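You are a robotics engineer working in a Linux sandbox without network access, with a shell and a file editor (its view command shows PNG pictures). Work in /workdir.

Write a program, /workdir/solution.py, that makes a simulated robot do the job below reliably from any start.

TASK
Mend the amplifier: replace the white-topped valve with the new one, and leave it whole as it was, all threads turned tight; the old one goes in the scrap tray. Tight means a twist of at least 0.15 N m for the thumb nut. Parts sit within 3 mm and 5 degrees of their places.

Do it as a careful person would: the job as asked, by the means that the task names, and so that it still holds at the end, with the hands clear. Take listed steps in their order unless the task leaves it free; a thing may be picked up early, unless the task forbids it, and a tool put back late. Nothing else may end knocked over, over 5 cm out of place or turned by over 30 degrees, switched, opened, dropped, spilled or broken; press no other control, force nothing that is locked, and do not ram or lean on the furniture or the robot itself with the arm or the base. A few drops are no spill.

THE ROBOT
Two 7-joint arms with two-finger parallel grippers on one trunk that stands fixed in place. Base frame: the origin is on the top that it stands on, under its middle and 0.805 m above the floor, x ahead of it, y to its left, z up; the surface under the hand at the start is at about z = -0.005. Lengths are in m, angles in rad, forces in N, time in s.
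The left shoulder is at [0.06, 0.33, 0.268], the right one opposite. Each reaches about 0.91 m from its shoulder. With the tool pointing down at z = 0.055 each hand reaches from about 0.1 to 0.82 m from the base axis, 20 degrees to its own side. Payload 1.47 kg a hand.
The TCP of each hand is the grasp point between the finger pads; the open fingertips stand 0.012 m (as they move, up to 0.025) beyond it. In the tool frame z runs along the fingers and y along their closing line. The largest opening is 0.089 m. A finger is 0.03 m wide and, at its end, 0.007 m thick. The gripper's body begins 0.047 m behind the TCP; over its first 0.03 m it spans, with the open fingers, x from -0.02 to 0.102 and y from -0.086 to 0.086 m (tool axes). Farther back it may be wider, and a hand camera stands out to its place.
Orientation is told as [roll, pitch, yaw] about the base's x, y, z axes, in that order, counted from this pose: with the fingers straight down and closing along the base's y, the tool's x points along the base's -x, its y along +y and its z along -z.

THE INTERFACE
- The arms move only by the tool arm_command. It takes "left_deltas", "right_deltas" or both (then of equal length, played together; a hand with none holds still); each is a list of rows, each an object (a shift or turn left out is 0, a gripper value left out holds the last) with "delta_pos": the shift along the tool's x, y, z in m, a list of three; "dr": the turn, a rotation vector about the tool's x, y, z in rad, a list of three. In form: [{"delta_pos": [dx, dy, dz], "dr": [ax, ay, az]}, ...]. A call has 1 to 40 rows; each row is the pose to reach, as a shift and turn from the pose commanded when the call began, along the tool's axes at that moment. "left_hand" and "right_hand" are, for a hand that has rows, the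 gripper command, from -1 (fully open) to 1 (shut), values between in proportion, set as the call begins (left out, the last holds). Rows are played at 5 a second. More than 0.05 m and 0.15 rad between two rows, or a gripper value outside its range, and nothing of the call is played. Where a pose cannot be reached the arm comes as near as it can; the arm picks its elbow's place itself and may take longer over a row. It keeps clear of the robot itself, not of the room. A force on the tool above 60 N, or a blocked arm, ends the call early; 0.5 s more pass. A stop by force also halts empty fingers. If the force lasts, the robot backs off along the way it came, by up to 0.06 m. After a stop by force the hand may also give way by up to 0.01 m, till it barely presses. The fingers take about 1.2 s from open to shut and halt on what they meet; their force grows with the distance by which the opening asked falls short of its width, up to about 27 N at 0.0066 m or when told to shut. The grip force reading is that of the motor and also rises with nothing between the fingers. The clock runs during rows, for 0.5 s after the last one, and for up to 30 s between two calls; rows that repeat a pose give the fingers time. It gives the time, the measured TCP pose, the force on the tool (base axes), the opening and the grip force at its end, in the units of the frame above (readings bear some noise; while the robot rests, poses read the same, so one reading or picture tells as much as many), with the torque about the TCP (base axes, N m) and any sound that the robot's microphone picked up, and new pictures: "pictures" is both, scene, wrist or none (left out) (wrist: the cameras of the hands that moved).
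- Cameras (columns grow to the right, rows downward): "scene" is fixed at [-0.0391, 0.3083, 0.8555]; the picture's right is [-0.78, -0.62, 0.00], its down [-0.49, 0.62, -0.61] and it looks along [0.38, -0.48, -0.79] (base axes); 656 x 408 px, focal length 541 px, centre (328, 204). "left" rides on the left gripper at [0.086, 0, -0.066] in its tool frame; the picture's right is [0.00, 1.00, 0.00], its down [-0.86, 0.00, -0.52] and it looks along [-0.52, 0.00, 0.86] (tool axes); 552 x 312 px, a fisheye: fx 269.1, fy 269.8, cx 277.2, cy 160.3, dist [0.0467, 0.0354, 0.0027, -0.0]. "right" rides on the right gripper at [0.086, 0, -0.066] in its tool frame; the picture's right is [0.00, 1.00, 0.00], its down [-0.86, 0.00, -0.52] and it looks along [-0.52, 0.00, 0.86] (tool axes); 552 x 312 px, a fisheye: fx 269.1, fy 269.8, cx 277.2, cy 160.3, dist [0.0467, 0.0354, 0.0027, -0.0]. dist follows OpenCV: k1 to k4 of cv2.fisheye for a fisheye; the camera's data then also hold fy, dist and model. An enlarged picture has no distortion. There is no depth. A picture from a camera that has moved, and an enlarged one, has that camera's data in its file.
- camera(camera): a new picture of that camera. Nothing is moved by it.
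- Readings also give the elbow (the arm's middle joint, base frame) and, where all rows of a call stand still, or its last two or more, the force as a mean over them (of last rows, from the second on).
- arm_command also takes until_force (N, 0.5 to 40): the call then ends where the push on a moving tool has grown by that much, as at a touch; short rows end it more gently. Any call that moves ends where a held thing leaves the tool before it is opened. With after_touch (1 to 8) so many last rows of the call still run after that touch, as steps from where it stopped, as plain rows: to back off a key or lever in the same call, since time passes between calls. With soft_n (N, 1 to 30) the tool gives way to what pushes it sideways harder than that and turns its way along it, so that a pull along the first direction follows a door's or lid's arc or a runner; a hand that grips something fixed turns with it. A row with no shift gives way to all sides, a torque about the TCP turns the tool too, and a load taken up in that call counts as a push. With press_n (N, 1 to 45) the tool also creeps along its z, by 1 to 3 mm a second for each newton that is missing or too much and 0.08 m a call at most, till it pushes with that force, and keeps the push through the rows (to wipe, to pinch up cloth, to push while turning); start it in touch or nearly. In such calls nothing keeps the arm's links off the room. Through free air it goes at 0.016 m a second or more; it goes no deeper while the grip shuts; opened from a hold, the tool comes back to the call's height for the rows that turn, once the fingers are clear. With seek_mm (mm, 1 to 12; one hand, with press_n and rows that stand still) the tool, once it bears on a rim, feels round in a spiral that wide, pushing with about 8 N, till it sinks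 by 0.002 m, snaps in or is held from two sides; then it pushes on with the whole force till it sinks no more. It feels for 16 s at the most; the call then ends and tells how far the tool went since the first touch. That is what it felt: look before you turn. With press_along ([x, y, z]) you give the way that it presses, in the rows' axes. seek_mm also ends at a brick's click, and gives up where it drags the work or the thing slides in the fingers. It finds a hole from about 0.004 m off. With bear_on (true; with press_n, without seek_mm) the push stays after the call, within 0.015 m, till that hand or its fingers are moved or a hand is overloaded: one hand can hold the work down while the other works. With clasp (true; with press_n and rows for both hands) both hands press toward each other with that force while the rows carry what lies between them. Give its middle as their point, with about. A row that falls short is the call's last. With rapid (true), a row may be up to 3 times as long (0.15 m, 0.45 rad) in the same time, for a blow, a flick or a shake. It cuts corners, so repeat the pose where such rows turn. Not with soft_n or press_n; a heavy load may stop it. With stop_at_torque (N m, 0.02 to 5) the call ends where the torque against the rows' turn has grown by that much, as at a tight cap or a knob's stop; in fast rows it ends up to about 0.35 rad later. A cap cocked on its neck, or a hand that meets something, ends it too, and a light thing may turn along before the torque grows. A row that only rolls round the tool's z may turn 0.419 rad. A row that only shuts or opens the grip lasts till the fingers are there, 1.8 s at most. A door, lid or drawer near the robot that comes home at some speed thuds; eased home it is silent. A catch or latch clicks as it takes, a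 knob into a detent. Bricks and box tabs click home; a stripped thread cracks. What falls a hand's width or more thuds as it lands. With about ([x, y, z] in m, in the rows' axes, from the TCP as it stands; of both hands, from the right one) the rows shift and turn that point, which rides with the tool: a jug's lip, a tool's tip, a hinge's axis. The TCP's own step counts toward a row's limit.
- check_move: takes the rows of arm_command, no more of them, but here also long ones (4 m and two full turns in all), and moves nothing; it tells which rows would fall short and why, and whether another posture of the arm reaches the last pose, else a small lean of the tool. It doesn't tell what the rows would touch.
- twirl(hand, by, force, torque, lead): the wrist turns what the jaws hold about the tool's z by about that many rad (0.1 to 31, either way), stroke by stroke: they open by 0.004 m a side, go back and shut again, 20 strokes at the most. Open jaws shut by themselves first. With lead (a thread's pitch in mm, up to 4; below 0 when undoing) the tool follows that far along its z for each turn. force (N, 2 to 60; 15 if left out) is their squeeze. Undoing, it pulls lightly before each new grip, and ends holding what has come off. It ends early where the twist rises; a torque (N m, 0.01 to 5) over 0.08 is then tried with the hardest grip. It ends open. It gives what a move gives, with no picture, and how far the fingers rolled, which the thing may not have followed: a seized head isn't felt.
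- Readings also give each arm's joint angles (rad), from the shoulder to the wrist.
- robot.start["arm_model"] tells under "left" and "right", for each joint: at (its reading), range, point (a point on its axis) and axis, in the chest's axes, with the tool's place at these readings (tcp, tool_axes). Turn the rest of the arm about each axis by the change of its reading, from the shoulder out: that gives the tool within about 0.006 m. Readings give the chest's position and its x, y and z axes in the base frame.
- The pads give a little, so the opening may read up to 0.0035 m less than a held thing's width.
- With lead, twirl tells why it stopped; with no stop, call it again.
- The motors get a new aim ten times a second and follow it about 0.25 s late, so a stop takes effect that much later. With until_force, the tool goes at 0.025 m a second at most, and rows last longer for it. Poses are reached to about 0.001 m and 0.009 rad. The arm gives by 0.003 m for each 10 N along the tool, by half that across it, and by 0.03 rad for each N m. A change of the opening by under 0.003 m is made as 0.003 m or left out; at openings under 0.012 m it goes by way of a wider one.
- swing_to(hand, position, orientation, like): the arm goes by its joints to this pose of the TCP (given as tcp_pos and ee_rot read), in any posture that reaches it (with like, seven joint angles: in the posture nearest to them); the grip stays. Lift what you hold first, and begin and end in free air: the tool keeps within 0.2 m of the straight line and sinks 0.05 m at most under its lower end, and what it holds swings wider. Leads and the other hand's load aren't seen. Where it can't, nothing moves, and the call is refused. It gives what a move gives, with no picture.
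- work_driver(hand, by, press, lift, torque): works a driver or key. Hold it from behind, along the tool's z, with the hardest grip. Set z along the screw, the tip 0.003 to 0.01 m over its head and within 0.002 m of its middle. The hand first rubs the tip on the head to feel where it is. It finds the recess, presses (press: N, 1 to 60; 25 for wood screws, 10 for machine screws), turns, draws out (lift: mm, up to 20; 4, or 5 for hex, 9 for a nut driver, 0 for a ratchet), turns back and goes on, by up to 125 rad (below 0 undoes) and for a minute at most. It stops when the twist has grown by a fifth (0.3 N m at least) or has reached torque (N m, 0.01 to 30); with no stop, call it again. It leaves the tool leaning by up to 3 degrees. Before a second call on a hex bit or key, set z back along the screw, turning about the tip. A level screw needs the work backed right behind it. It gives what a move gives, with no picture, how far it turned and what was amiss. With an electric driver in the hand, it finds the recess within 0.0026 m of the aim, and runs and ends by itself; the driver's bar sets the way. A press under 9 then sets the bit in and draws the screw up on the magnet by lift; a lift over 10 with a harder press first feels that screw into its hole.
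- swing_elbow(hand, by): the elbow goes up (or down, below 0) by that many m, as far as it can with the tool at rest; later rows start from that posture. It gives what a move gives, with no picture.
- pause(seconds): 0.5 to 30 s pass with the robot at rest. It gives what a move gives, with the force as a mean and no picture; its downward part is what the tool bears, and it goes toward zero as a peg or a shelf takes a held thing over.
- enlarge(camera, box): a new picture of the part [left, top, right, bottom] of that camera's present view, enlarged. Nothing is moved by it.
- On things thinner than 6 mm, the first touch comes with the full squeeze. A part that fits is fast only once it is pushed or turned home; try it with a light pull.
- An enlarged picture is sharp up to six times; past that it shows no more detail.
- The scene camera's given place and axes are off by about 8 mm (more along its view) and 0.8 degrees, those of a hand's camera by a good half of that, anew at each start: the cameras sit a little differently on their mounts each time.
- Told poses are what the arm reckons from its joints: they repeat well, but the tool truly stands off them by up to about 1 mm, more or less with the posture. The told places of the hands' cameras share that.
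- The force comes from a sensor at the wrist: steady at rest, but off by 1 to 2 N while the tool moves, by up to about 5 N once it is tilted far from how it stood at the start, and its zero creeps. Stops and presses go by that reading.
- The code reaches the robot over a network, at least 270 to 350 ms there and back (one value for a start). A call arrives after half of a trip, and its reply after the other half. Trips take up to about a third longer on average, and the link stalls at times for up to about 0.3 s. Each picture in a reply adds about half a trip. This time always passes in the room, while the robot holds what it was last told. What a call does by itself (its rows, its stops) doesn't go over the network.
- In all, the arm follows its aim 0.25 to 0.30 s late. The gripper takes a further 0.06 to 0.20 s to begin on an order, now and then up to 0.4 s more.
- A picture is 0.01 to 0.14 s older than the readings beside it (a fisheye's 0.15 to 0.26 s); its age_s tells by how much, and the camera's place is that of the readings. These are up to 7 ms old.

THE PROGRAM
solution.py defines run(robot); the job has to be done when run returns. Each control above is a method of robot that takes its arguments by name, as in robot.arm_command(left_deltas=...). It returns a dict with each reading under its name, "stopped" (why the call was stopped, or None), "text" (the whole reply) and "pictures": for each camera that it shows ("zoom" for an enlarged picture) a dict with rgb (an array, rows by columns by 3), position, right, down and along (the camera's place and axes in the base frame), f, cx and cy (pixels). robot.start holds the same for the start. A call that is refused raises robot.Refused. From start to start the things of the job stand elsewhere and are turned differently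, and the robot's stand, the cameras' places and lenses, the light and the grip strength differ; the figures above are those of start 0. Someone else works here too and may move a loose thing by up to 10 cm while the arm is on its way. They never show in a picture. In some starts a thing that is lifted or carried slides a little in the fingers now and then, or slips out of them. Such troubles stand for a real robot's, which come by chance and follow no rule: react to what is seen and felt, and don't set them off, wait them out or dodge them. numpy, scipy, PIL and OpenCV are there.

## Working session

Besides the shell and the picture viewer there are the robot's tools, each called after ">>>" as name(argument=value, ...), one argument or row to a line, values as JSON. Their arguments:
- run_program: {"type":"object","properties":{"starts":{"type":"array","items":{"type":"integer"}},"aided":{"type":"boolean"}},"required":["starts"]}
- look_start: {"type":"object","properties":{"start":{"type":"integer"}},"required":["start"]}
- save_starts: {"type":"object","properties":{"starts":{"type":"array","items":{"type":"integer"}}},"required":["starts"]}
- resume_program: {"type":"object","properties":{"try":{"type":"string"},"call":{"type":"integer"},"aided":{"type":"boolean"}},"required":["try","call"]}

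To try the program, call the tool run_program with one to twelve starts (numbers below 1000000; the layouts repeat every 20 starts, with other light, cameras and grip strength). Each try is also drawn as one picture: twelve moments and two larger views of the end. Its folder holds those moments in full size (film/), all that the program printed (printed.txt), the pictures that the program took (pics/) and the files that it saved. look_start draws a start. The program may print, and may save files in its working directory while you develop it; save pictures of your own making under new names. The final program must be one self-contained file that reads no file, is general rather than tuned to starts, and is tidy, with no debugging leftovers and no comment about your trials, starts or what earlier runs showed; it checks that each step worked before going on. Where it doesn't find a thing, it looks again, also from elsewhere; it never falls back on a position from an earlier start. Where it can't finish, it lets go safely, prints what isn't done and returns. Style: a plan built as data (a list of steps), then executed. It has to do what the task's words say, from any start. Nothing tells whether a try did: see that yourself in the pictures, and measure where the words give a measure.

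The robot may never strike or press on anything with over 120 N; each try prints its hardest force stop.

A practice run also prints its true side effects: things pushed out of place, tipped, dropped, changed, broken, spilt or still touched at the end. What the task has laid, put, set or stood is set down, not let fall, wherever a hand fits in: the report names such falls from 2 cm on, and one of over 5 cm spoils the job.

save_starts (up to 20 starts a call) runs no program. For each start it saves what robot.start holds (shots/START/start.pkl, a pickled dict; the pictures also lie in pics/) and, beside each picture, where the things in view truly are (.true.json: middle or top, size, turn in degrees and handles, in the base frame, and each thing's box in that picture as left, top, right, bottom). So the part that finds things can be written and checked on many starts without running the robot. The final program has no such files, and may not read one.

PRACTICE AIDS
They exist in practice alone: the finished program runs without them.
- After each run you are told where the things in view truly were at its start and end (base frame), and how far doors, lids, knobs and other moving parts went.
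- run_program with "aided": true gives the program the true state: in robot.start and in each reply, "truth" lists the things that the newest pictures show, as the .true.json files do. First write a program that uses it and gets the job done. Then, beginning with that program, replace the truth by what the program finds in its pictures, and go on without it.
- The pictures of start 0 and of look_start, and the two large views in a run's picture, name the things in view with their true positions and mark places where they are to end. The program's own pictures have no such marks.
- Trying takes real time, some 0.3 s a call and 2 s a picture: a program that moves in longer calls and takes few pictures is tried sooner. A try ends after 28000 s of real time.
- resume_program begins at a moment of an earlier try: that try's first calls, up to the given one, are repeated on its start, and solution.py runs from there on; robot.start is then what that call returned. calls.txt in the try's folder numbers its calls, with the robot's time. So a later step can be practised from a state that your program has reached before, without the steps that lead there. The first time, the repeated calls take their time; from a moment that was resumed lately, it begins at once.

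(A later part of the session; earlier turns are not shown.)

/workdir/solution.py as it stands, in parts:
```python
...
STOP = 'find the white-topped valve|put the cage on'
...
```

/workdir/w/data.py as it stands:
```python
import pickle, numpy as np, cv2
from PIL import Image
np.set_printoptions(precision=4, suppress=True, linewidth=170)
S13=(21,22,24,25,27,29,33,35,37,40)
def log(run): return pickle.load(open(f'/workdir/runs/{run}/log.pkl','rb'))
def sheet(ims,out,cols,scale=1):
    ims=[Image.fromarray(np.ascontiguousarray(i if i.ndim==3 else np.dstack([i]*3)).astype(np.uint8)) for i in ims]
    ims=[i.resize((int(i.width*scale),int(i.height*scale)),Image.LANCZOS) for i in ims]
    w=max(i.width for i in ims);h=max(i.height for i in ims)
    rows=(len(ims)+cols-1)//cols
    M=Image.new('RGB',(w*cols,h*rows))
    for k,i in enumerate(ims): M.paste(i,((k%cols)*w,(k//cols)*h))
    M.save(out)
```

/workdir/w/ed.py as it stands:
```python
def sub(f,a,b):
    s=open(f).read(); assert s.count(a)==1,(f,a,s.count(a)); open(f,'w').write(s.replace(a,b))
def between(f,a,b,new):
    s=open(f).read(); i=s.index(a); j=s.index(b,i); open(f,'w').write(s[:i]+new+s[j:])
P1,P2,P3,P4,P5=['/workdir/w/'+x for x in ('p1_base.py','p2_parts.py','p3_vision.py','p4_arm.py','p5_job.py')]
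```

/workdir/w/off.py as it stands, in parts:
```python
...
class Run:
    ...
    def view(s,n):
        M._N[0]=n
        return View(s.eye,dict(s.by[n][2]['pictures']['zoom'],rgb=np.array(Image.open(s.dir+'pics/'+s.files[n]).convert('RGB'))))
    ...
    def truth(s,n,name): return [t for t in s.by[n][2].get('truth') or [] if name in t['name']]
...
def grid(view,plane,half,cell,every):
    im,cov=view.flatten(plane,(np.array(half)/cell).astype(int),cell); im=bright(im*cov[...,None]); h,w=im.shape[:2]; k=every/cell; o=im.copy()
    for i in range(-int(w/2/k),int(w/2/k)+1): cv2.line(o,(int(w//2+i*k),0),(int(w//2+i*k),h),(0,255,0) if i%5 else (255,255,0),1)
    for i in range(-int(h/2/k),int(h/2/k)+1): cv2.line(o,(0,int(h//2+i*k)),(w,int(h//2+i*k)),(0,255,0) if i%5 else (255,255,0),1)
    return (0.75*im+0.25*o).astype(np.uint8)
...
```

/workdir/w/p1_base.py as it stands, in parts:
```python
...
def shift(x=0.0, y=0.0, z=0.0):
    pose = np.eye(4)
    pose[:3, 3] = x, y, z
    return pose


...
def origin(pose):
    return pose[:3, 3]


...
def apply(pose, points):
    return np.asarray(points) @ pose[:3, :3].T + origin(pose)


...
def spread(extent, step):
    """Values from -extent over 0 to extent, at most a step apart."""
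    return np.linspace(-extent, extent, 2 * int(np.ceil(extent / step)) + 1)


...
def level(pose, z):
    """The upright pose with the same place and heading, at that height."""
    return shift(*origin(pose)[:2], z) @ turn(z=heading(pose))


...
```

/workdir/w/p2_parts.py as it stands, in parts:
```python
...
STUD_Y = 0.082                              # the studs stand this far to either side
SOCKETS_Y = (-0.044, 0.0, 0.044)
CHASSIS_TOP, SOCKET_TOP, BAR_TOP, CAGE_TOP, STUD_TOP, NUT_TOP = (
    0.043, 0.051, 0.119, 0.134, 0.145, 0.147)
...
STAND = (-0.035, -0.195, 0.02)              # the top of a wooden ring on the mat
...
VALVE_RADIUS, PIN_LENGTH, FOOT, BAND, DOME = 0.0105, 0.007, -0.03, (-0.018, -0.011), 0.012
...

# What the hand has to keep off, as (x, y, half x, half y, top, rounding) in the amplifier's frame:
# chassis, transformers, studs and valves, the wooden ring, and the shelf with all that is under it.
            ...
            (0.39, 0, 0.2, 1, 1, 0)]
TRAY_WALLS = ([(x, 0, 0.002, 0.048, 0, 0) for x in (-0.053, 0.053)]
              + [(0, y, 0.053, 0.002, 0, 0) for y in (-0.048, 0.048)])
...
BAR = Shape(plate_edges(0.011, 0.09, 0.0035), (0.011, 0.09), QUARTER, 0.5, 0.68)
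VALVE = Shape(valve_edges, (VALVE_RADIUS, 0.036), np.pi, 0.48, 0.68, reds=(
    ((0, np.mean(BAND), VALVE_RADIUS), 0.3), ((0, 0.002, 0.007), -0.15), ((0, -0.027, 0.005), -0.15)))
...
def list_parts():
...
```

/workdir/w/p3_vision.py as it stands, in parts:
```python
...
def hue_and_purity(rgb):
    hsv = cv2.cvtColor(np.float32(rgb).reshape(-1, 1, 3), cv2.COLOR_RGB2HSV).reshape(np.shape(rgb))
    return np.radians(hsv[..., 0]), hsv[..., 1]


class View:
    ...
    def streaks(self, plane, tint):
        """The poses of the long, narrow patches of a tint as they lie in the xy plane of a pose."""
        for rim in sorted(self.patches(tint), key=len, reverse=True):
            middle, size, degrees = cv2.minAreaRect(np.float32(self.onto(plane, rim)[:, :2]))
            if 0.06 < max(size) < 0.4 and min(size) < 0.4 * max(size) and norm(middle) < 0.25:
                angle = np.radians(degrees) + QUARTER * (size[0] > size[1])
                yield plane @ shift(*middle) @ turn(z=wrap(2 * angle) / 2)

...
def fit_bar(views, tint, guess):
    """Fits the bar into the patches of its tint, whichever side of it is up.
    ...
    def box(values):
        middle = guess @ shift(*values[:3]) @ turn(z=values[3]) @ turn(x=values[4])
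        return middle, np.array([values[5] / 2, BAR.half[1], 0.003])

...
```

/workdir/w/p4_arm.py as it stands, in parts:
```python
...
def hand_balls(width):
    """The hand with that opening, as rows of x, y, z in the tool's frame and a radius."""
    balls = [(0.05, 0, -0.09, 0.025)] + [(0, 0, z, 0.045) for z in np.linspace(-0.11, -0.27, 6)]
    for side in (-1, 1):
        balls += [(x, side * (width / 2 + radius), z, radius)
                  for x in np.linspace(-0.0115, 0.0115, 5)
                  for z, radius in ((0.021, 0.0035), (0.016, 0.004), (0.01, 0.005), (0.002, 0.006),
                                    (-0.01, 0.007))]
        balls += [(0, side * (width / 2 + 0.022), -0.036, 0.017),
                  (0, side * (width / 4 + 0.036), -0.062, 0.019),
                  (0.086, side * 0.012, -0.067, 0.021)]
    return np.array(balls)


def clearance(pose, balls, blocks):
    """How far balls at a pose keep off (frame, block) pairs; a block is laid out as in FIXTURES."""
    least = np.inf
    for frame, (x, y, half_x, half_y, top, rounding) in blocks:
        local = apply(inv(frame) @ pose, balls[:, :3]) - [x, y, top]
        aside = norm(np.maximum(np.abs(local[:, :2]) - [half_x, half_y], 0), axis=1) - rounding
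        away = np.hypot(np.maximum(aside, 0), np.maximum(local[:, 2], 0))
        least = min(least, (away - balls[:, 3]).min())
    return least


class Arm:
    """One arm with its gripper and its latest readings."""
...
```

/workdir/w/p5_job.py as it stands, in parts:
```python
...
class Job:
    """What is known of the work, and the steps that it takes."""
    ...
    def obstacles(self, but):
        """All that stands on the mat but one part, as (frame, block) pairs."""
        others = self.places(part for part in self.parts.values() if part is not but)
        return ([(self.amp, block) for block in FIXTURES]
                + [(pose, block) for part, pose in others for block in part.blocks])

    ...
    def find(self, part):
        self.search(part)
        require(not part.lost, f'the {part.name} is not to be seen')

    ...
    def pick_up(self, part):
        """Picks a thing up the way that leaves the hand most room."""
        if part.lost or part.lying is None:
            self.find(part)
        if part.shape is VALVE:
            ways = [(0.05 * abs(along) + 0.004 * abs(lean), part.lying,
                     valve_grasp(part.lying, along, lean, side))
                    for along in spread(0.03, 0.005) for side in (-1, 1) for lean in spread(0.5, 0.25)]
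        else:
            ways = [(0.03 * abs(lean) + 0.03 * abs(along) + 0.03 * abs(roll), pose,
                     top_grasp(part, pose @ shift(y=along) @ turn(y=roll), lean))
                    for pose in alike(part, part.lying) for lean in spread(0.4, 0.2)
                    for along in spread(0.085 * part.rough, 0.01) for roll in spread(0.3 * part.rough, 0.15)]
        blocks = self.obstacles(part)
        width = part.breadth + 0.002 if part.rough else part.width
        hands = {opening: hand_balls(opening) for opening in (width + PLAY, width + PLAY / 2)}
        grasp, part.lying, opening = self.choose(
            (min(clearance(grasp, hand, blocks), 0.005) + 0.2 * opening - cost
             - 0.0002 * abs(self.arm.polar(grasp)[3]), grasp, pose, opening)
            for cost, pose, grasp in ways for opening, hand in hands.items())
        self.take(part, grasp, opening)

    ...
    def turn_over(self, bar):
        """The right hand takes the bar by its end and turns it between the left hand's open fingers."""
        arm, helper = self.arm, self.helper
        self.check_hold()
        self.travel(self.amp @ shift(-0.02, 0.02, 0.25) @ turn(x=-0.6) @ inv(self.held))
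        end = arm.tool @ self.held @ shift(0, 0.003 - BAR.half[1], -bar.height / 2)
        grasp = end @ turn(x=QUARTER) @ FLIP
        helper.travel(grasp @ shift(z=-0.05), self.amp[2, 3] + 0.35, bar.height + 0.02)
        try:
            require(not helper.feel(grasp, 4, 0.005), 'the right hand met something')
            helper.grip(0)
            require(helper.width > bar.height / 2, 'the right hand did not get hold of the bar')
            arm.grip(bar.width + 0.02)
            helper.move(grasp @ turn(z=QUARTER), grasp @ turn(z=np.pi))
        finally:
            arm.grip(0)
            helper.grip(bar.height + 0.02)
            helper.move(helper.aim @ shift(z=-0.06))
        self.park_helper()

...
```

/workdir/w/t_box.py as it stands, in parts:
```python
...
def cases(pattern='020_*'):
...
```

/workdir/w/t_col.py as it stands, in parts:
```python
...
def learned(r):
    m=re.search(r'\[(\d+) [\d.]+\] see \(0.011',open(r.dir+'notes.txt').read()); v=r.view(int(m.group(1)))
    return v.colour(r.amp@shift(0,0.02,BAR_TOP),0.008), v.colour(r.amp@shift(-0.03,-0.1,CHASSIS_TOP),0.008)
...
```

```bash
cd /workdir && cat > w/nt.sh <<'E'
#!/bin/bash
# nt.sh run from to [width]
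awk -F'[][ ]' -v a=$2 -v b=$3 '$2>=a && $2<=b' /workdir/runs/$1/notes.txt | sed -e 's/ T \[[^]]*\]//' -e 's/  */ /g' -e "s/{'until_force': \([0-9.]*\)}/u\1/" -e 's/stopped in row \([0-9]*\) (\w* hand): the force on the tool changed[^"]*/STOP \1/' | cut -c1-${4:-170}
E
chmod +x w/nt.sh; w/nt.sh 021_start145 234 247; echo; w/nt.sh 022_start139 346 373; python3 - <<'E' | head
import sys; sys.path.insert(0,'/workdir/w')
from off import *
r=Run('022_start139'); print([(x['n'],t['tilt']) for n,k,x in r.log for t in x.get('truth') or [] if 'keeper' in t['name']][::3])
E
```

```text
[235 515.0] . l [0.3113 0.144 0.2694] e [-0.3 -0.7 0.4] [ 2. -2. 0.] w 0.0888 F [ 0.2 0.5 -0.3] q [ 1.1 -0.6 -0.4 2.4 -0.2 1.3 -0.7] 
[237 517.4] . l [0.2828 0.1855 0.269 ] e [ 0.3 -0.7 0. ] [ 9. -1. 0.] w 0.0888 F [-0.2 0. -0.2] q [ 1. -0.8 -0.3 2.5 -0.3 1.4 -0.6] 
[238 517.4] trace 0.834 [0.0015 0.0029 0.1378] 0.0196 -0.187 0.0208
[239 517.4] check every row is in reach
[239 517.4] chose 0.0122 [ 0.3119 -0.645 0.1545 -1.0133 -0.1873 0.0164]
[240 522.7] . l [0.3097 0.1424 0.1998] e [ 0.4 -0.2 0.3] [ 8. -1. -0.] w 0.0372 F [-0.9 0.3 0.4] q [ 1.2 -0.7 -0.6 2.7 -0.3 1. -0.8] 
[241 524.0] . l [0.3087 0.1426 0.1897] e [-0.6 0. 0.2] [ 8. -1. -0.] w 0.0372 F [-0.2 0.7 0.5] q [ 1.2 -0.7 -0.6 2.7 -0.3 1. -0.8] 
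[242 525.1] . l [0.3087 0.1425 0.1899] e [-0.6 -0.1 0.4] [ 7. -1. -0.] w 0.0372 F [-0.3 0.6 0.5] q [ 1.2 -0.7 -0.6 2.7 -0.3 1. -0.8] 
[243 527.6] . l [0.3093 0.142 0.1586] e [ 0. -0.6 0.1] [ 8. -1. -0.] w 0.0372 F [-0.4 0.4 0.3] q [ 1.2 -0.6 -0.6 2.8 -0.3 0.8 -0.9] u5 
[244 530.9] . l [0.3096 0.1421 0.147 ] e [ 0.3 -0.5 0.5] [ 7. -1. -0.] w 0.0372 F [-0.4 0.1 0.1] q [ 1.2 -0.6 -0.6 2.8 -0.3 0.8 -0.9] u3 
[245 532.6] . l [0.3095 0.1421 0.1469] e [ 0.2 -0.5 0.4] [ 7. -1. -0.] w 0.0228 F [-0.5 0. 0.3] q [ 1.2 -0.6 -0.6 2.8 -0.3 0.8 -0.9] 
[246 535.1] . l [0.3089 0.1376 0.1613] e [ 0. -0.5 -0.4] [-0. -1. 2.] w 0.0225 F [-0.3 1.2 -1.4] q [ 1.2 -0.5 -0.5 2.7 -0.3 0.9 -0.8] u12 
[247 537.0] . l [0.3085 0.1378 0.1867] e [-0.4 -0.3 0. ] [7. 1. 2.] w 0.0225 F [-0.3 0.4 -0.8] q [ 1.2 -0.6 -0.5 2.6 -0.3 1. -0.7] u12 

[346 769.9] . l [0.3103 0.3925 0.0502] e [-0.6 -0.5 0.4] [-2. -5. 2.] w 0.022 F [-0.4 0.2 -0.5] q [-0.5 -0.4 0.3 3. 0.2 0.5 -0.3] u12 
[347 773.8] . l [0.2935 0.0502 0.1952] e [-0.3 -0.6 0.1] [ 2. -4. 2.] w 0.022 F [-0.6 0.3 -1. ] q [-0.1 -0.5 0.9 2.4 0.4 1.1 -0.2] 
[348 773.8] see (0.011, 0.09) 0.9318 [ 0.3 0.07 -0.41] [4. 0. 1.] [0.2937 0.0505 0.1768]
[350 773.8] held bar [ 0.12 -0.02 -0.48] [ 1. -1. 0.]
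[351 783.0] . l [0.2715 0.0787 0.2636] e [ 0. -1. -0.7] [ 4. -2. 2.] w 0.022 F [-0.4 0.9 -0.4] q [ 0.4 -0.9 0.2 2.8 0.8 1. -1.3] 
[352 788.7] . r [ 0.2818 -0.0466 0.3208] e [ 0.5 0.4 -1.1] [ 1. -4. 4.] w 0.0279 F [ 0.4 1.9 -0.9] q [ 1.4 -1.1 -0.7 2.8 0.1 0.6 -2.6] 
[353 791.7] . r [ 0.2786 -0.0061 0.2925] e [ 0.4 -0.4 -1.3] [-1. -4. 4.] w 0.0279 F [ 0.5 1.9 -0.8] q [ 1.5 -1. -0.8 2.8 0.1 0.4 -2.6] u4 
[354 793.4] . r [ 0.2787 -0.0056 0.2931] e [ 0.5 0.1 -0.7] [ 1. -4. 3.] w 0.0079 F [ 1. 4.2 -0.6] q [ 1.6 -1. -0.8 2.8 0.1 0.4 -2.6] 
[355 794.9] . l [0.2722 0.0791 0.2643] e [ 0.7 -0.6 -0. ] [-3. -1. 2.] w 0.0425 F [-0.2 0.6 0.2] q [ 0.4 -0.9 0.2 2.8 0.8 1. -1.3] 
[356 801.2] . r [ 0.2783 -0.006 0.2929] e [ 0.1 -0.3 -0.9] [-1. -2. 2.] w 0.0079 F [ 0.3 1.9 -0.8] q [ 1. -0.7 -0.3 2.7 1. 0.7 -0. ] 
[357 803.1] . l [0.2726 0.0791 0.2643] e [ 1.1 -0.6 -0. ] [-3. -1. 4.] w 0.022 F [1.3 0.9 0.5] q [ 0.4 -0.9 0.2 2.8 0.8 1. -1.3] 
[358 804.6] . r [ 0.279 -0.0056 0.2931] e [ 0.8 0.1 -0.7] [-1. -2. 7.] w 0.0284 F [ 0.7 1.7 -1. ] q [ 1. -0.7 -0.3 2.7 1. 0.7 -0. ] 
[359 806.1] . r [ 0.283 -0.0556 0.3267] e [ 1. -0.4 -0.8] [-1. -2. 5.] w 0.0284 F [ 0.7 1.6 -1. ] q [ 0.9 -0.9 -0.3 2.7 0.8 0.9 0.1] 
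[360 808.2] . r [ 0.2828 -0.0556 0.3563] e [ 0.8 -0.4 -1.2] [-1. -2. 7.] w 0.0284 F [ 0.5 1.7 -1. ] q [ 0.8 -0.9 -0.3 2.7 0.8 0.9 0.1] u11.0 
[362 815.6] . r [ 0.2479 -0.5594 0.3997] e [-2.1 0.6 -0.3] [ 0. 0. -8.] w 0.0284 F [-0.1 -0.2 -0.3] q [ 0.9 -1.2 -0.6 2. -0.8 2.2 -1.8] 
[363 818.4] . l [0.2942 0.0505 0.195 ] e [ 0.5 -0.4 -0.6] [-4. -1. 3.] w 0.022 F [-0.7 0. 0.1] q [ 0.1 -0.4 0.7 2.5 0.3 1. -0.9] 
[364 818.4] see (0.011, 0.09) 0.8725 [-0.5 0.06 -2.16] [ 5. -1. 4.] [0.2938 0.0504 0.1744]
[366 818.4] held bar [-0. -0.34 -2.31] [ 2. -2. 3.]
[367 825.4] . l [0.2941 0.0509 0.1977] e [ 0.4 -0.3 -0.2] [-2. -3. 6.] w 0.022 F [-0.7 0.5 0.1] q [ 0.1 -0.4 0.7 2.4 0.3 1. -0.9] 
[368 827.3] . l [0.2937 0.0506 0.1766] e [-0. -0.6 -0.3] [-2. -3. 6.] w 0.022 F [-0.5 0. -0.2] q [ 0.1 -0.4 0.7 2.5 0.3 1. -0.9] u4 
[369 828.5] . l [0.2936 0.0507 0.1753] e [-0.1 -0.5 -0.6] [-2. -3. 6.] w 0.022 F [-0.5 -0.1 -0.1] q [ 0.1 -0.4 0.7 2.5 0.3 1. -0.9] 
[370 829.8] . l [0.294 0.0516 0.1751] e [ 0.2 0.1 -0.8] [-3. -4. 1.] w 0.022 F [-0.4 0.2 0.1] q [ 0.1 -0.4 0.7 2.5 0.3 1. -0.9] 
[371 831.1] . l [0.2938 0.0511 0.1752] e [ 0.1 -0.2 -0.7] [ 0. 2. -2.] w 0.022 F [-0.6 0.3 -0.1] q [ 0.1 -0.4 0.7 2.5 0.3 1. -0.9] 
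[372 834.0] . l [0.2943 0.0513 0.1651] e [ 0.6 -0. -0.8] [ 0. 2. -2.] w 0.022 F [-0.8 0.3 0.2] q [ 0.1 -0.4 0.7 2.5 0.3 0.9 -0.9] u3 
[372 834.0] offer [0. 0. 0.] sunk 7.7937
[373 838.1] . l [0.2942 0.0506 0.1387] e [ 0.5 -0.7 14.8] [-3. 3. -1.] w 0.022 F [-0.5 0.7 0.4] q [ 0.1 -0.3 0.7 2.5 0.3 0.8 -0.8] u3 ["STOP 16"]
[(333, 180), (341, 180), (344, 180), (347, 180), (350, 180), (353, 146), (356, 34), (359, 34), (362, 34), (365, 0), (368, 0), (371, 0), (374, 0), (377, 0), (380, 0)]
```

>>> resume_program(
  try="020_start148",
  call=194,
  aided=true,
)

```text
start 148: the program ran to its end; ended at 515 s after 49 calls; force stops 0; side effects: none; picture: runs/023_start148/film.png
truly, at the start (base frame, m): valve cage middle [0.318, 0.103, 0.09], turned -83.0 degrees; preamp valve middle [0.313, 0.147, 0.074], turned -83.0 degrees; mains valve middle [0.323, 0.06, 0.078], turned -83.0 degrees; new valve middle [0.222, -0.003, 0.012], turned 47.0 degrees; thumb nut middle [0.308, 0.185, 0.143], turned -8.0 degrees; thumb nut middle [0.327, 0.022, 0.142], turned -83.0 degrees; white-topped valve middle [0.318, 0.103, 0.081], turned -83.0 degrees; scrap tray top [0.368, -0.198, 0.005], turned -83.0 degrees; fret rubber middle [0.604, -0.131, 0.487], turned -77.0 degrees; guitar slide middle [0.551, 0.374, 0.502], turned -80.0 degrees; guitar slide middle [0.546, 0.432, 0.502], turned -85.0 degrees; punch stand middle [0.693, -0.21, 0.498], turned 101.0 degrees; amplifier middle [0.347, 0.107, 0.074], turned -83.0 degrees; guitar slide middle [0.538, 0.492, 0.502], turned -84.0 degrees; amplifier leaflet middle [0.595, 0.04, 0.136], turned -80.0 degrees; amplifier board middle [0.304, 0.092, 0.007], turned -83.0 degrees
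truly, at the end (base frame, m): keeper bar middle [0.367, 0.096, 0.055], turned -28.0 degrees; valve cage middle [0.244, 0.67, 0.038], turned 6.0 degrees; preamp valve middle [0.313, 0.148, 0.074], turned -83.0 degrees; mains valve middle [0.323, 0.06, 0.078], turned -83.0 degrees; new valve middle [0.224, -0.001, 0.012], turned 47.0 degrees; thumb nut middle [0.377, 0.373, 0.008], turned 164.0 degrees; thumb nut middle [0.382, 0.333, 0.008], turned -89.0 degrees; white-topped valve middle [0.318, 0.103, 0.081], turned -83.0 degrees; scrap tray top [0.368, -0.197, 0.005], turned -83.0 degrees; amplifier middle [0.348, 0.107, 0.074], turned -83.0 degrees; amplifier board middle [0.304, 0.092, 0.007], turned -83.0 degrees; amplifier leaflet middle [0.595, 0.04, 0.136], turned -80.0 degrees; bench tuner switch middle [0.491, 0.401, 0.037], turned to -0.0 degrees (shut 0.0, open 50.0); scrap tray middle [0.368, -0.197, 0.014], turned -83.0 degrees; fret file middle [0.571, 0.109, 0.48], turned -78.0 degrees; guitar slide middle [0.568, 0.255, 0.502], turned -84.0 degrees
truly, parts that move: bench tuner switch turns from 0 (shut) to 50 (open) degrees: -0 at the start, -0 to -0 on the way, -0 at the end; battery tester test button slides from 0 (shut) to 4 (open) mm: -0 at the start, -0 to -0 on the way, -0 at the end; strings drawer slides from 0 (shut) to 336 (open) mm: 0 at the start, 0 to 0 on the way, 0 at the end; height gauge switch turns from 0 (shut) to 50 (open) degrees: -0 at the start, -0 to -0 on the way, -0 at the end; height gauge slider slides from 0 (shut) to 58 (open) mm: 0 at the start, 0 to 0 on the way, 0 at the end
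Setback while trying to take the bar off: the fingers met something
Setback while trying to take the bar off: something stood in the way
calls 243 clock 515.2 wall 74 cpu 4
```

>>> resume_program(
  try="020_start157",
  call=190,
  aided=true,
)

```text
start 157: the program ran to its end; ended at 506 s after 79 calls; force stops 0; side effects: none; picture: runs/024_start157/film.png
truly, at the start (base frame, m): 
truly, at the end (base frame, m): keeper bar middle [0.357, 0.514, 0.013], turned -2.0 degrees; valve cage middle [0.337, 0.744, 0.045], turned -2.0 degrees; preamp valve middle [0.326, 0.217, 0.081], turned -92.0 degrees; mains valve middle [0.322, 0.129, 0.085], turned -92.0 degrees; new valve middle [0.19, -0.042, 0.019], turned 80.0 degrees; thumb nut middle [0.424, 0.428, 0.015], turned -77.0 degrees; thumb nut middle [0.423, 0.387, 0.015], turned -112.0 degrees; white-topped valve middle [0.324, 0.173, 0.088], turned -92.0 degrees; scrap tray top [0.364, -0.059, 0.013], turned -76.0 degrees; bench tuner switch middle [0.542, 0.439, 0.044], turned to -0.0 degrees (shut 0.0, open 50.0); battery tester test button middle [0.57, 0.585, 0.041], slid to -0.0 (shut 0.0, open 0.004); nut blank middle [0.481, 0.727, 0.006], turned -92.0 degrees; battery tester middle [0.607, 0.622, 0.065], turned -92.0 degrees; strings drawer middle [0.123, 0.571, -0.129], slid to 0.0 (shut 0.0, open 0.336); amplifier middle [0.354, 0.172, 0.081], turned -92.0 degrees; amplifier board middle [0.308, 0.164, 0.014], turned -92.0 degrees
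truly, parts that move: bench tuner switch turns from 0 (shut) to 50 (open) degrees: -0 at the start, -0 to -0 on the way, -0 at the end; cloths drawer slides from 0 (shut) to 336 (open) mm: 38.6 at the start, 38.6 to 38.6 on the way, 38.6 at the end; battery tester test button slides from 0 (shut) to 4 (open) mm: -0 at the start, -0 to -0 on the way, -0 at the end; strings drawer slides from 0 (shut) to 336 (open) mm: 0 at the start, 0 to 0 on the way, 0 at the end; height gauge switch turns from 0 (shut) to 50 (open) degrees: -0 at the start, -0 to -0 on the way, -0 at the end; height gauge slider slides from 0 (shut) to 58 (open) mm: 0 at the start, 0 to 0 on the way, 0 at the end
calls 269 clock 506.3 wall 94 cpu 3
```

```bash
cd /workdir && w/nt.sh 023_start148 212 243 190 | grep -v "0.0888" ; python3 - <<'E' | head
import sys; sys.path.insert(0,'/workdir/w')
from off import *
r=Run('023_start148')
for n in (217,218,219,240,241,242):
    x=r.by[n][2]
    if 'left_tcp_pos' in x: print(n,apply(inv(r.amp),x['left_tcp_pos']),x['left_ee_rot'])
z=[n for n in r.zooms if n<=213][-5:]
ims=[grid(r.view(n),r.amp@shift(0.04,0,h),(0.1,0.13),0.0005,0.01) for n,h in ((z[0],0.043),(z[2],0.09),(z[2],0.10))]
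sheet(ims,'/tmp/a.png',3,1.2)
E
```

```text
[212 458.7] check every row is in reach
[212 458.7] chose -0.0039 [ 0.4485 -0.6266 0.0808 0.1229 -0.029 -0.0525]
[213 465.0] . l [0.4226 0.0665 0.1404] e [-0.7 -0.7 -0.5] [-1. -5. -4.] w 0.0256 F [ 0.3 0.3 -0.1] q [ 0.9 0. -0.3 2.3 -0. 0.8 0.1] 
[214 466.8] . l [0.4232 0.0662 0.1252] e [-0.1 -1. -0.6] [ 0. -4. -5.] w 0.0256 F [ 0.4 0. -0.2] q [ 0.9 0. -0.3 2.3 0. 0.7 0.1] u6 
[216 469.4] . l [0.4229 0.0662 0.1166] e [-0.4 -1. 0.8] [-2. -4. -4.] w 0.0256 F [0.4 0.1 1.6] q [ 0.9 0.1 -0.3 2.3 0. 0.7 0.1] 
[217 470.5] . l [0.4229 0.0662 0.1166] e [-0.4 -1. 0.8] [-2. -4. -4.] w 0.0256 F [ 0.5 -0.1 1.6] q [ 0.9 0.1 -0.3 2.3 0. 0.7 0.1] 
[218 471.9] . l [0.4225 0.0664 0.1166] e [-0.8 -0.8 31.8] [ 0. -4. -4.] w 0.0256 F [-0.2 0.5 1. ] q [ 0.9 0.1 -0.3 2.3 0. 0.7 0.1] u5 ["STOP 2"]
[218 471.9] SETBACK take the bar off the fingers met something
[220 474.6] . l [0.4227 0.0661 0.1166] e [ 0.2 -0.3 0. ] [-2. -1. -0.] w 0.0356 F [ 0.1 0.1 -0.1] q [ 0.9 0.1 -0.3 2.3 0. 0.7 0.1] 
[221 478.9] . l [0.4232 0.0663 0.196 ] e [ 0.7 -0.1 0.2] [-2. -1. -0.] w 0.0356 F [ 0.1 0.4 -0.3] q [ 0.9 -0.1 -0.3 2.2 -0. 0.9 0.2] u11.9 
[223 484.1] . l [0.3184 0.1046 0.2019] e [ 0.3 -0.2 0.3] [-0. 1. 2.] w 0.0884 F [ 0.5 0.1 -0.2] q [ 1. -0.4 -0.3 2.5 -0.1 1. -0.6] 
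[224 484.1] see (0.011, 0.09) 0.2697 [-3.38 -1.23 -1.71] [-0. 0. 35.] [0.3149 0.1031 0.1189]
[225 486.9] . l [0.3638 0.1473 0.2717] e [0.6 0.1 0.1] [ 0. 0. -2.] w 0.0884 F [ 0.1 -0.1 -0.1] q [ 1. -0.4 -0.4 2.3 -0.2 1.3 -0.8] 
[227 489.2] . l [0.3641 0.1482 0.2714] e [ 0.3 -0.4 -0.2] [0. 0. 2.] w 0.0884 F [ 0.2 -0.1 -0.1] q [ 1. -0.4 -0.4 2.3 -0.2 1.3 -0.7] 
[229 491.5] . l [0.3558 0.2172 0.2712] e [ 0.2 0. -0.4] [2. 1. 2.] w 0.0884 F [ 0.2 0.3 -0.3] q [ 0.9 -0.6 -0.4 2.4 -0.2 1.3 -0.7] 
[231 494.2] . l [0.4283 0.1483 0.2712] e [ 0.4 0. -0.4] [4. 4. 3.] w 0.0884 F [ 0.1 0.5 -0.2] q [ 1. -0.2 -0.5 2.1 -0.1 1.2 -0.8] 
[233 496.9] . l [0.3706 0.0793 0.2722] e [0.1 0.5 0.6] [0. 3. 1.] w 0.0884 F [ 0.3 0.3 -0.4] q [ 1.1 -0.3 -0.3 2.2 -0.1 1.2 -0.8] 
[235 499.5] . l [0.2996 0.1483 0.272 ] e [ 0.2 -0.2 0.4] [-2. 2. -2.] w 0.0884 F [ 0.3 0.2 -0.4] q [ 1. -0.6 -0.3 2.5 -0.2 1.3 -0.7] 
[236 499.5] trace 0.474 [ 0.0471 -0.0118 0.0576] 0.9536 -0.0544 0.0096
[237 499.5] check every row is in reach
[237 499.5] chose -0.0041 [ 0.3272 -0.6732 0.0741 0.1711 -0.0262 -0.0477]
[238 506.2] . l [0.3151 0.1264 0.1412] e [-0.7 0.2 0.3] [ 2. -1. 2.] w 0.026 F [0.1 0.2 0. ] q [ 0.8 -0.4 -0.1 2.7 -0.1 0.8 0.2] 
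[239 507.7] . l [0.3165 0.1257 0.1401] e [ 0.7 -0.5 21. ] [-4. -3. -1.] w 0.026 F [ 0.1 -0.4 0.7] q [ 0.8 -0.4 -0.1 2.7 -0.1 0.8 0.2] u6 ["STOP 3"]
[239 507.7] SETBACK take the bar off something stood in the way
[241 510.5] . l [0.3158 0.1264 0.1395] e [-0.7 0.7 -0.6] [ 1. 6. -0.] w 0.036 F [ 0.6 0.1 -0.1] q [ 0.8 -0.4 -0.1 2.7 -0.1 0.8 0.2] 
[242 513.8] . l [0.3158 0.1256 0.1958] e [-0.7 -0.1 -0.7] [1. 5. 2.] w 0.036 F [ 0.3 0.3 -0.3] q [ 0.8 -0.5 -0.1 2.6 -0.1 1. 0.2] u11.9 
[243 515.2] ===== find the white-topped valve
217 [ 0.0997 -0.0503  0.115 ] [0.0, 0.064, 2.634]
218 [ 0.0993 -0.0501  0.115 ] [-0.002, 0.063, 2.634]
219 [ 0.0994 -0.0504  0.1151] [-0.001, 0.065, 2.634]
240 [0.0003 0.0213 0.1383] [0.004, 0.053, 2.639]
241 [0.0002 0.0218 0.1379] [0.004, 0.053, 2.639]
242 [0.0001 0.021  0.1942] [0.004, 0.054, 2.641]
```

View /tmp/a.png

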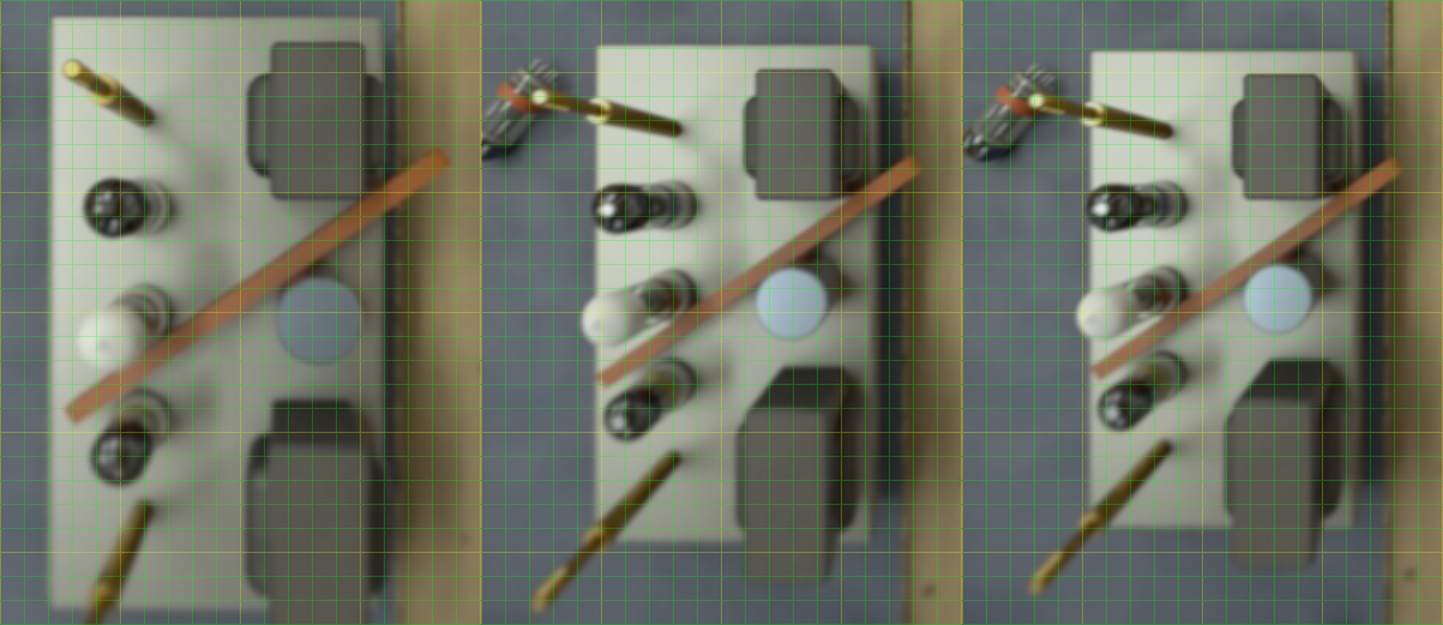

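```bash
cd /workdir/w && python3 - <<'E'
from ed import *
between(P2,"# What the hand has to keep off","TRAY_WALLS",'''# What the hand has to keep off, as (x, y, half x, half y, top, rounding) in the amplifier's frame.
FIXTURES = [
    (0.03, 0, 0.07, 0.125, CHASSIS_TOP, 0),
    (0.072, -0.074, 0.017, 0.027, 0.091, 0), (0.072, -0.074, 0.026, 0.018, 0.082, 0),  # transformers
    (0.072, 0.066, 0.017, 0.036, 0.108, 0), (0.072, 0.066, 0.026, 0.026, 0.098, 0),
    (0.072, -0.006, 0, 0, 0.1, 0.0145),                                                # capacitor
    *((0, y, 0, 0, STUD_TOP, 0.005) for y in (-STUD_Y, STUD_Y)),
    *((0, y, 0, 0, 0.112, VALVE_RADIUS) for y in SOCKETS_Y),
    (*STAND[:2], 0, 0, STAND[2], 0.02),
    (0.4, 0, 0.2, 1, 1, 0)]                                         # the shelf and all that is under it
''')
sub(P4,"""        away = np.hypot(np.maximum(aside, 0), np.maximum(local[:, 2], 0))
""","""        away = norm(np.maximum([aside, local[:, 2]], 0), axis=0) + np.clip(aside, local[:, 2], 0)
""")
sub(P4,"""        aside = norm(np.maximum(np.abs(local[:, :2]) - [half_x, half_y], 0), axis=1) - rounding
""","""        beyond = np.abs(local[:, :2]) - [half_x, half_y]
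        aside = norm(np.maximum(beyond, 0), axis=1) + np.minimum(beyond.max(1), 0) - rounding
""")
sub(P3,"np.array([values[5] / 2, BAR.half[1], 0.003])","np.array([values[5] / 2, BAR.half[1], np.interp(values[5], (0.008, 0.02), (0.007, 0.003))])")
sub(P5,"spread(0.085 * part.rough, 0.01)","spread(0.095 * part.rough, 0.008)")
sub(P5,"-bar.height / 2)\n        grasp","0.001 - bar.height / 2)\n        grasp")
sub(P5,"""            self.find(part)
        if part.shape is VALVE:""","""            self.find(part)
        part.lost = True
        if part.shape is VALVE:""")
E
cat > t_choose.py <<'E'
from t_col import *
def fake(r):
    j=Job.__new__(Job); j.parts=list_parts(); j.amp=r.amp; j.foiled=[]; j.load=None
    a=Arm.__new__(Arm); a.shoulder=np.array([0.06,0.33,0.268]); a.can_reach=lambda *p:True; j.arm=a
    j.parts['cage'].lying=r.amp@j.parts['cage'].parking
    for n in ('left nut','right nut'): j.parts[n].lying=r.amp@j.parts[n].parking
    return j
def best(j,p,b):
    bar=j.parts['bar']; bar.lying=p; bar.breadth=b; bar.lost=False; out=[]
    j.take=lambda part,g,o: out.extend([g,o]); t=time.time(); j.pick_up(bar); g,o=out
    return 'clear %.1f open %.0f along %.0f axis %s %.1fs'%(1000*clearance(g,hand_balls(o),j.obstacles(bar)[1:]),o*1000,1000*origin(inv(p)@g)[1],(inv(j.amp)@g)[:2,2].round(2),time.time()-t)
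if __name__=='__main__':
  for r,n,z,red in cases():
    if (r.name[-3:],n) not in (('131',198),('148',209),('148',294),('150',213),('163',194),('166',194),('139',206),('162',217)): continue
    tint=hue_and_purity(learned(r)[0]); t=[t for k in z for t in r.truth(k,'keeper')]
    views=[r.view(k) for k in z[1:]]
    v=views[0]; c=v.camera; spot=level(c@shift(z=(r.amp[2,3]+CHASSIS_TOP-c[2,3])/c[2,2]),r.amp[2,3]+CHASSIS_TOP)
    a,p,b=fit_bar(views,tint,next(v.streaks(spot,tint)))
    h=0.011 if 45<t[0]['tilt']<135 else 0.004
    print(r.name[-3:],n,'%.2f'%a,(-apply(inv(p),t[0]['centre'])*1000-[0,0,h*1000]).round(1),'b %.1f pitch %.2f'%(b*1000,p[2,1]),best(fake(r),p,b))
E
python3 t_choose.py | head -20
```

```text
131 198 0.62 [ 1.2  0.5 -3.7] b 8.8 pitch -0.41 clear 33.8 open 25 along 0 axis [0.41 0.07] 1.3s
139 206 0.67 [-1.2 -0.3 -0.8] b 21.8 pitch -0.05 clear 2.9 open 38 along 63 axis [-0.03  0.04] 1.3s
148 209 0.48 [-1.4 -1.6 -1.3] b 7.1 pitch 0.01 clear -4.2 open 16 along -16 axis [ 0.01 -0.01] 1.3s
148 294 0.55 [-1.7 -2.4 -2.5] b 8.1 pitch 0.04 clear -6.4 open 24 along -8 axis [ 0.04 -0.03] 1.4s
150 213 0.67 [-0.3 -3.3 -0.6] b 6.7 pitch -0.00 clear 11.6 open 23 along -79 axis [-0.  0.] 1.4s
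162 217 0.77 [ 0.3 -0.1 -0.5] b 22.2 pitch -0.09 clear 6.2 open 38 along 0 axis [-0.06  0.06] 1.4s
163 194 0.56 [ 0.8 -1.6 -1.1] b 6.4 pitch 0.02 clear 9.6 open 22 along -87 axis [ 0.01 -0.01] 1.5s
166 194 0.65 [-0.1  0.1 -2.6] b 7.8 pitch 0.01 clear 9.5 open 24 along -79 axis [ 0.01 -0.01] 1.5s
```

```bash
cd /workdir/w && python3 - <<'E'
from ed import *
sub(P2,"    (0.4, 0, 0.2, 1, 1, 0)]                                         # the shelf and all that is under it\n",
"    (0.425, 0, 0.2, 1, 1, 0), (0.39, 0, 0.2, 1, 0.11, 0)]           # the shelf and what stands under it\n")
sub(P4,"""    balls = [(0.05, 0, -0.09, 0.025)] + [(0, 0, z, 0.045) for z in np.linspace(-0.11, -0.27, 6)]
""","""    balls = [(0.05, 0, -0.09, 0.025), (0, 0, -0.27, 0.08)]
    balls += [(0, 0, z, 0.045) for z in np.linspace(-0.11, -0.21, 4)]
""")
E
python3 t_choose.py | head -20
```

```text
131 198 0.62 [ 1.2  0.5 -3.7] b 8.8 pitch -0.41 clear 33.8 open 25 along 0 axis [0.41 0.07] 1.4s
139 206 0.67 [-1.2 -0.3 -0.8] b 21.8 pitch -0.05 clear 2.9 open 38 along 63 axis [-0.03  0.04] 1.4s
148 209 0.48 [-1.4 -1.6 -1.3] b 7.1 pitch 0.01 clear 1.5 open 23 along 95 axis [ 0.01 -0.01] 1.4s
148 294 0.55 [-1.7 -2.4 -2.5] b 8.1 pitch 0.04 clear 1.4 open 17 along 95 axis [ 0.04 -0.03] 1.4s
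150 213 0.67 [-0.3 -3.3 -0.6] b 6.7 pitch -0.00 clear 11.6 open 23 along -79 axis [-0.  0.] 1.4s
162 217 0.77 [ 0.3 -0.1 -0.5] b 22.2 pitch -0.09 clear 6.2 open 38 along 0 axis [-0.06  0.06] 1.4s
163 194 0.56 [ 0.8 -1.6 -1.1] b 6.4 pitch 0.02 clear 9.6 open 22 along -87 axis [ 0.01 -0.01] 1.4s
166 194 0.65 [-0.1  0.1 -2.6] b 7.8 pitch 0.01 clear 9.5 open 24 along -79 axis [ 0.01 -0.01] 1.5s
```

```bash
cd /workdir/w && python3 build.py drop="[{'bar':1,'left nut':2},{'left nut':1,'bar':2},{'right nut':2,'bar':1},{'left nut':1,'right nut':3}]" share="(0.02,0.55)"
```

```text
1543 lines
```

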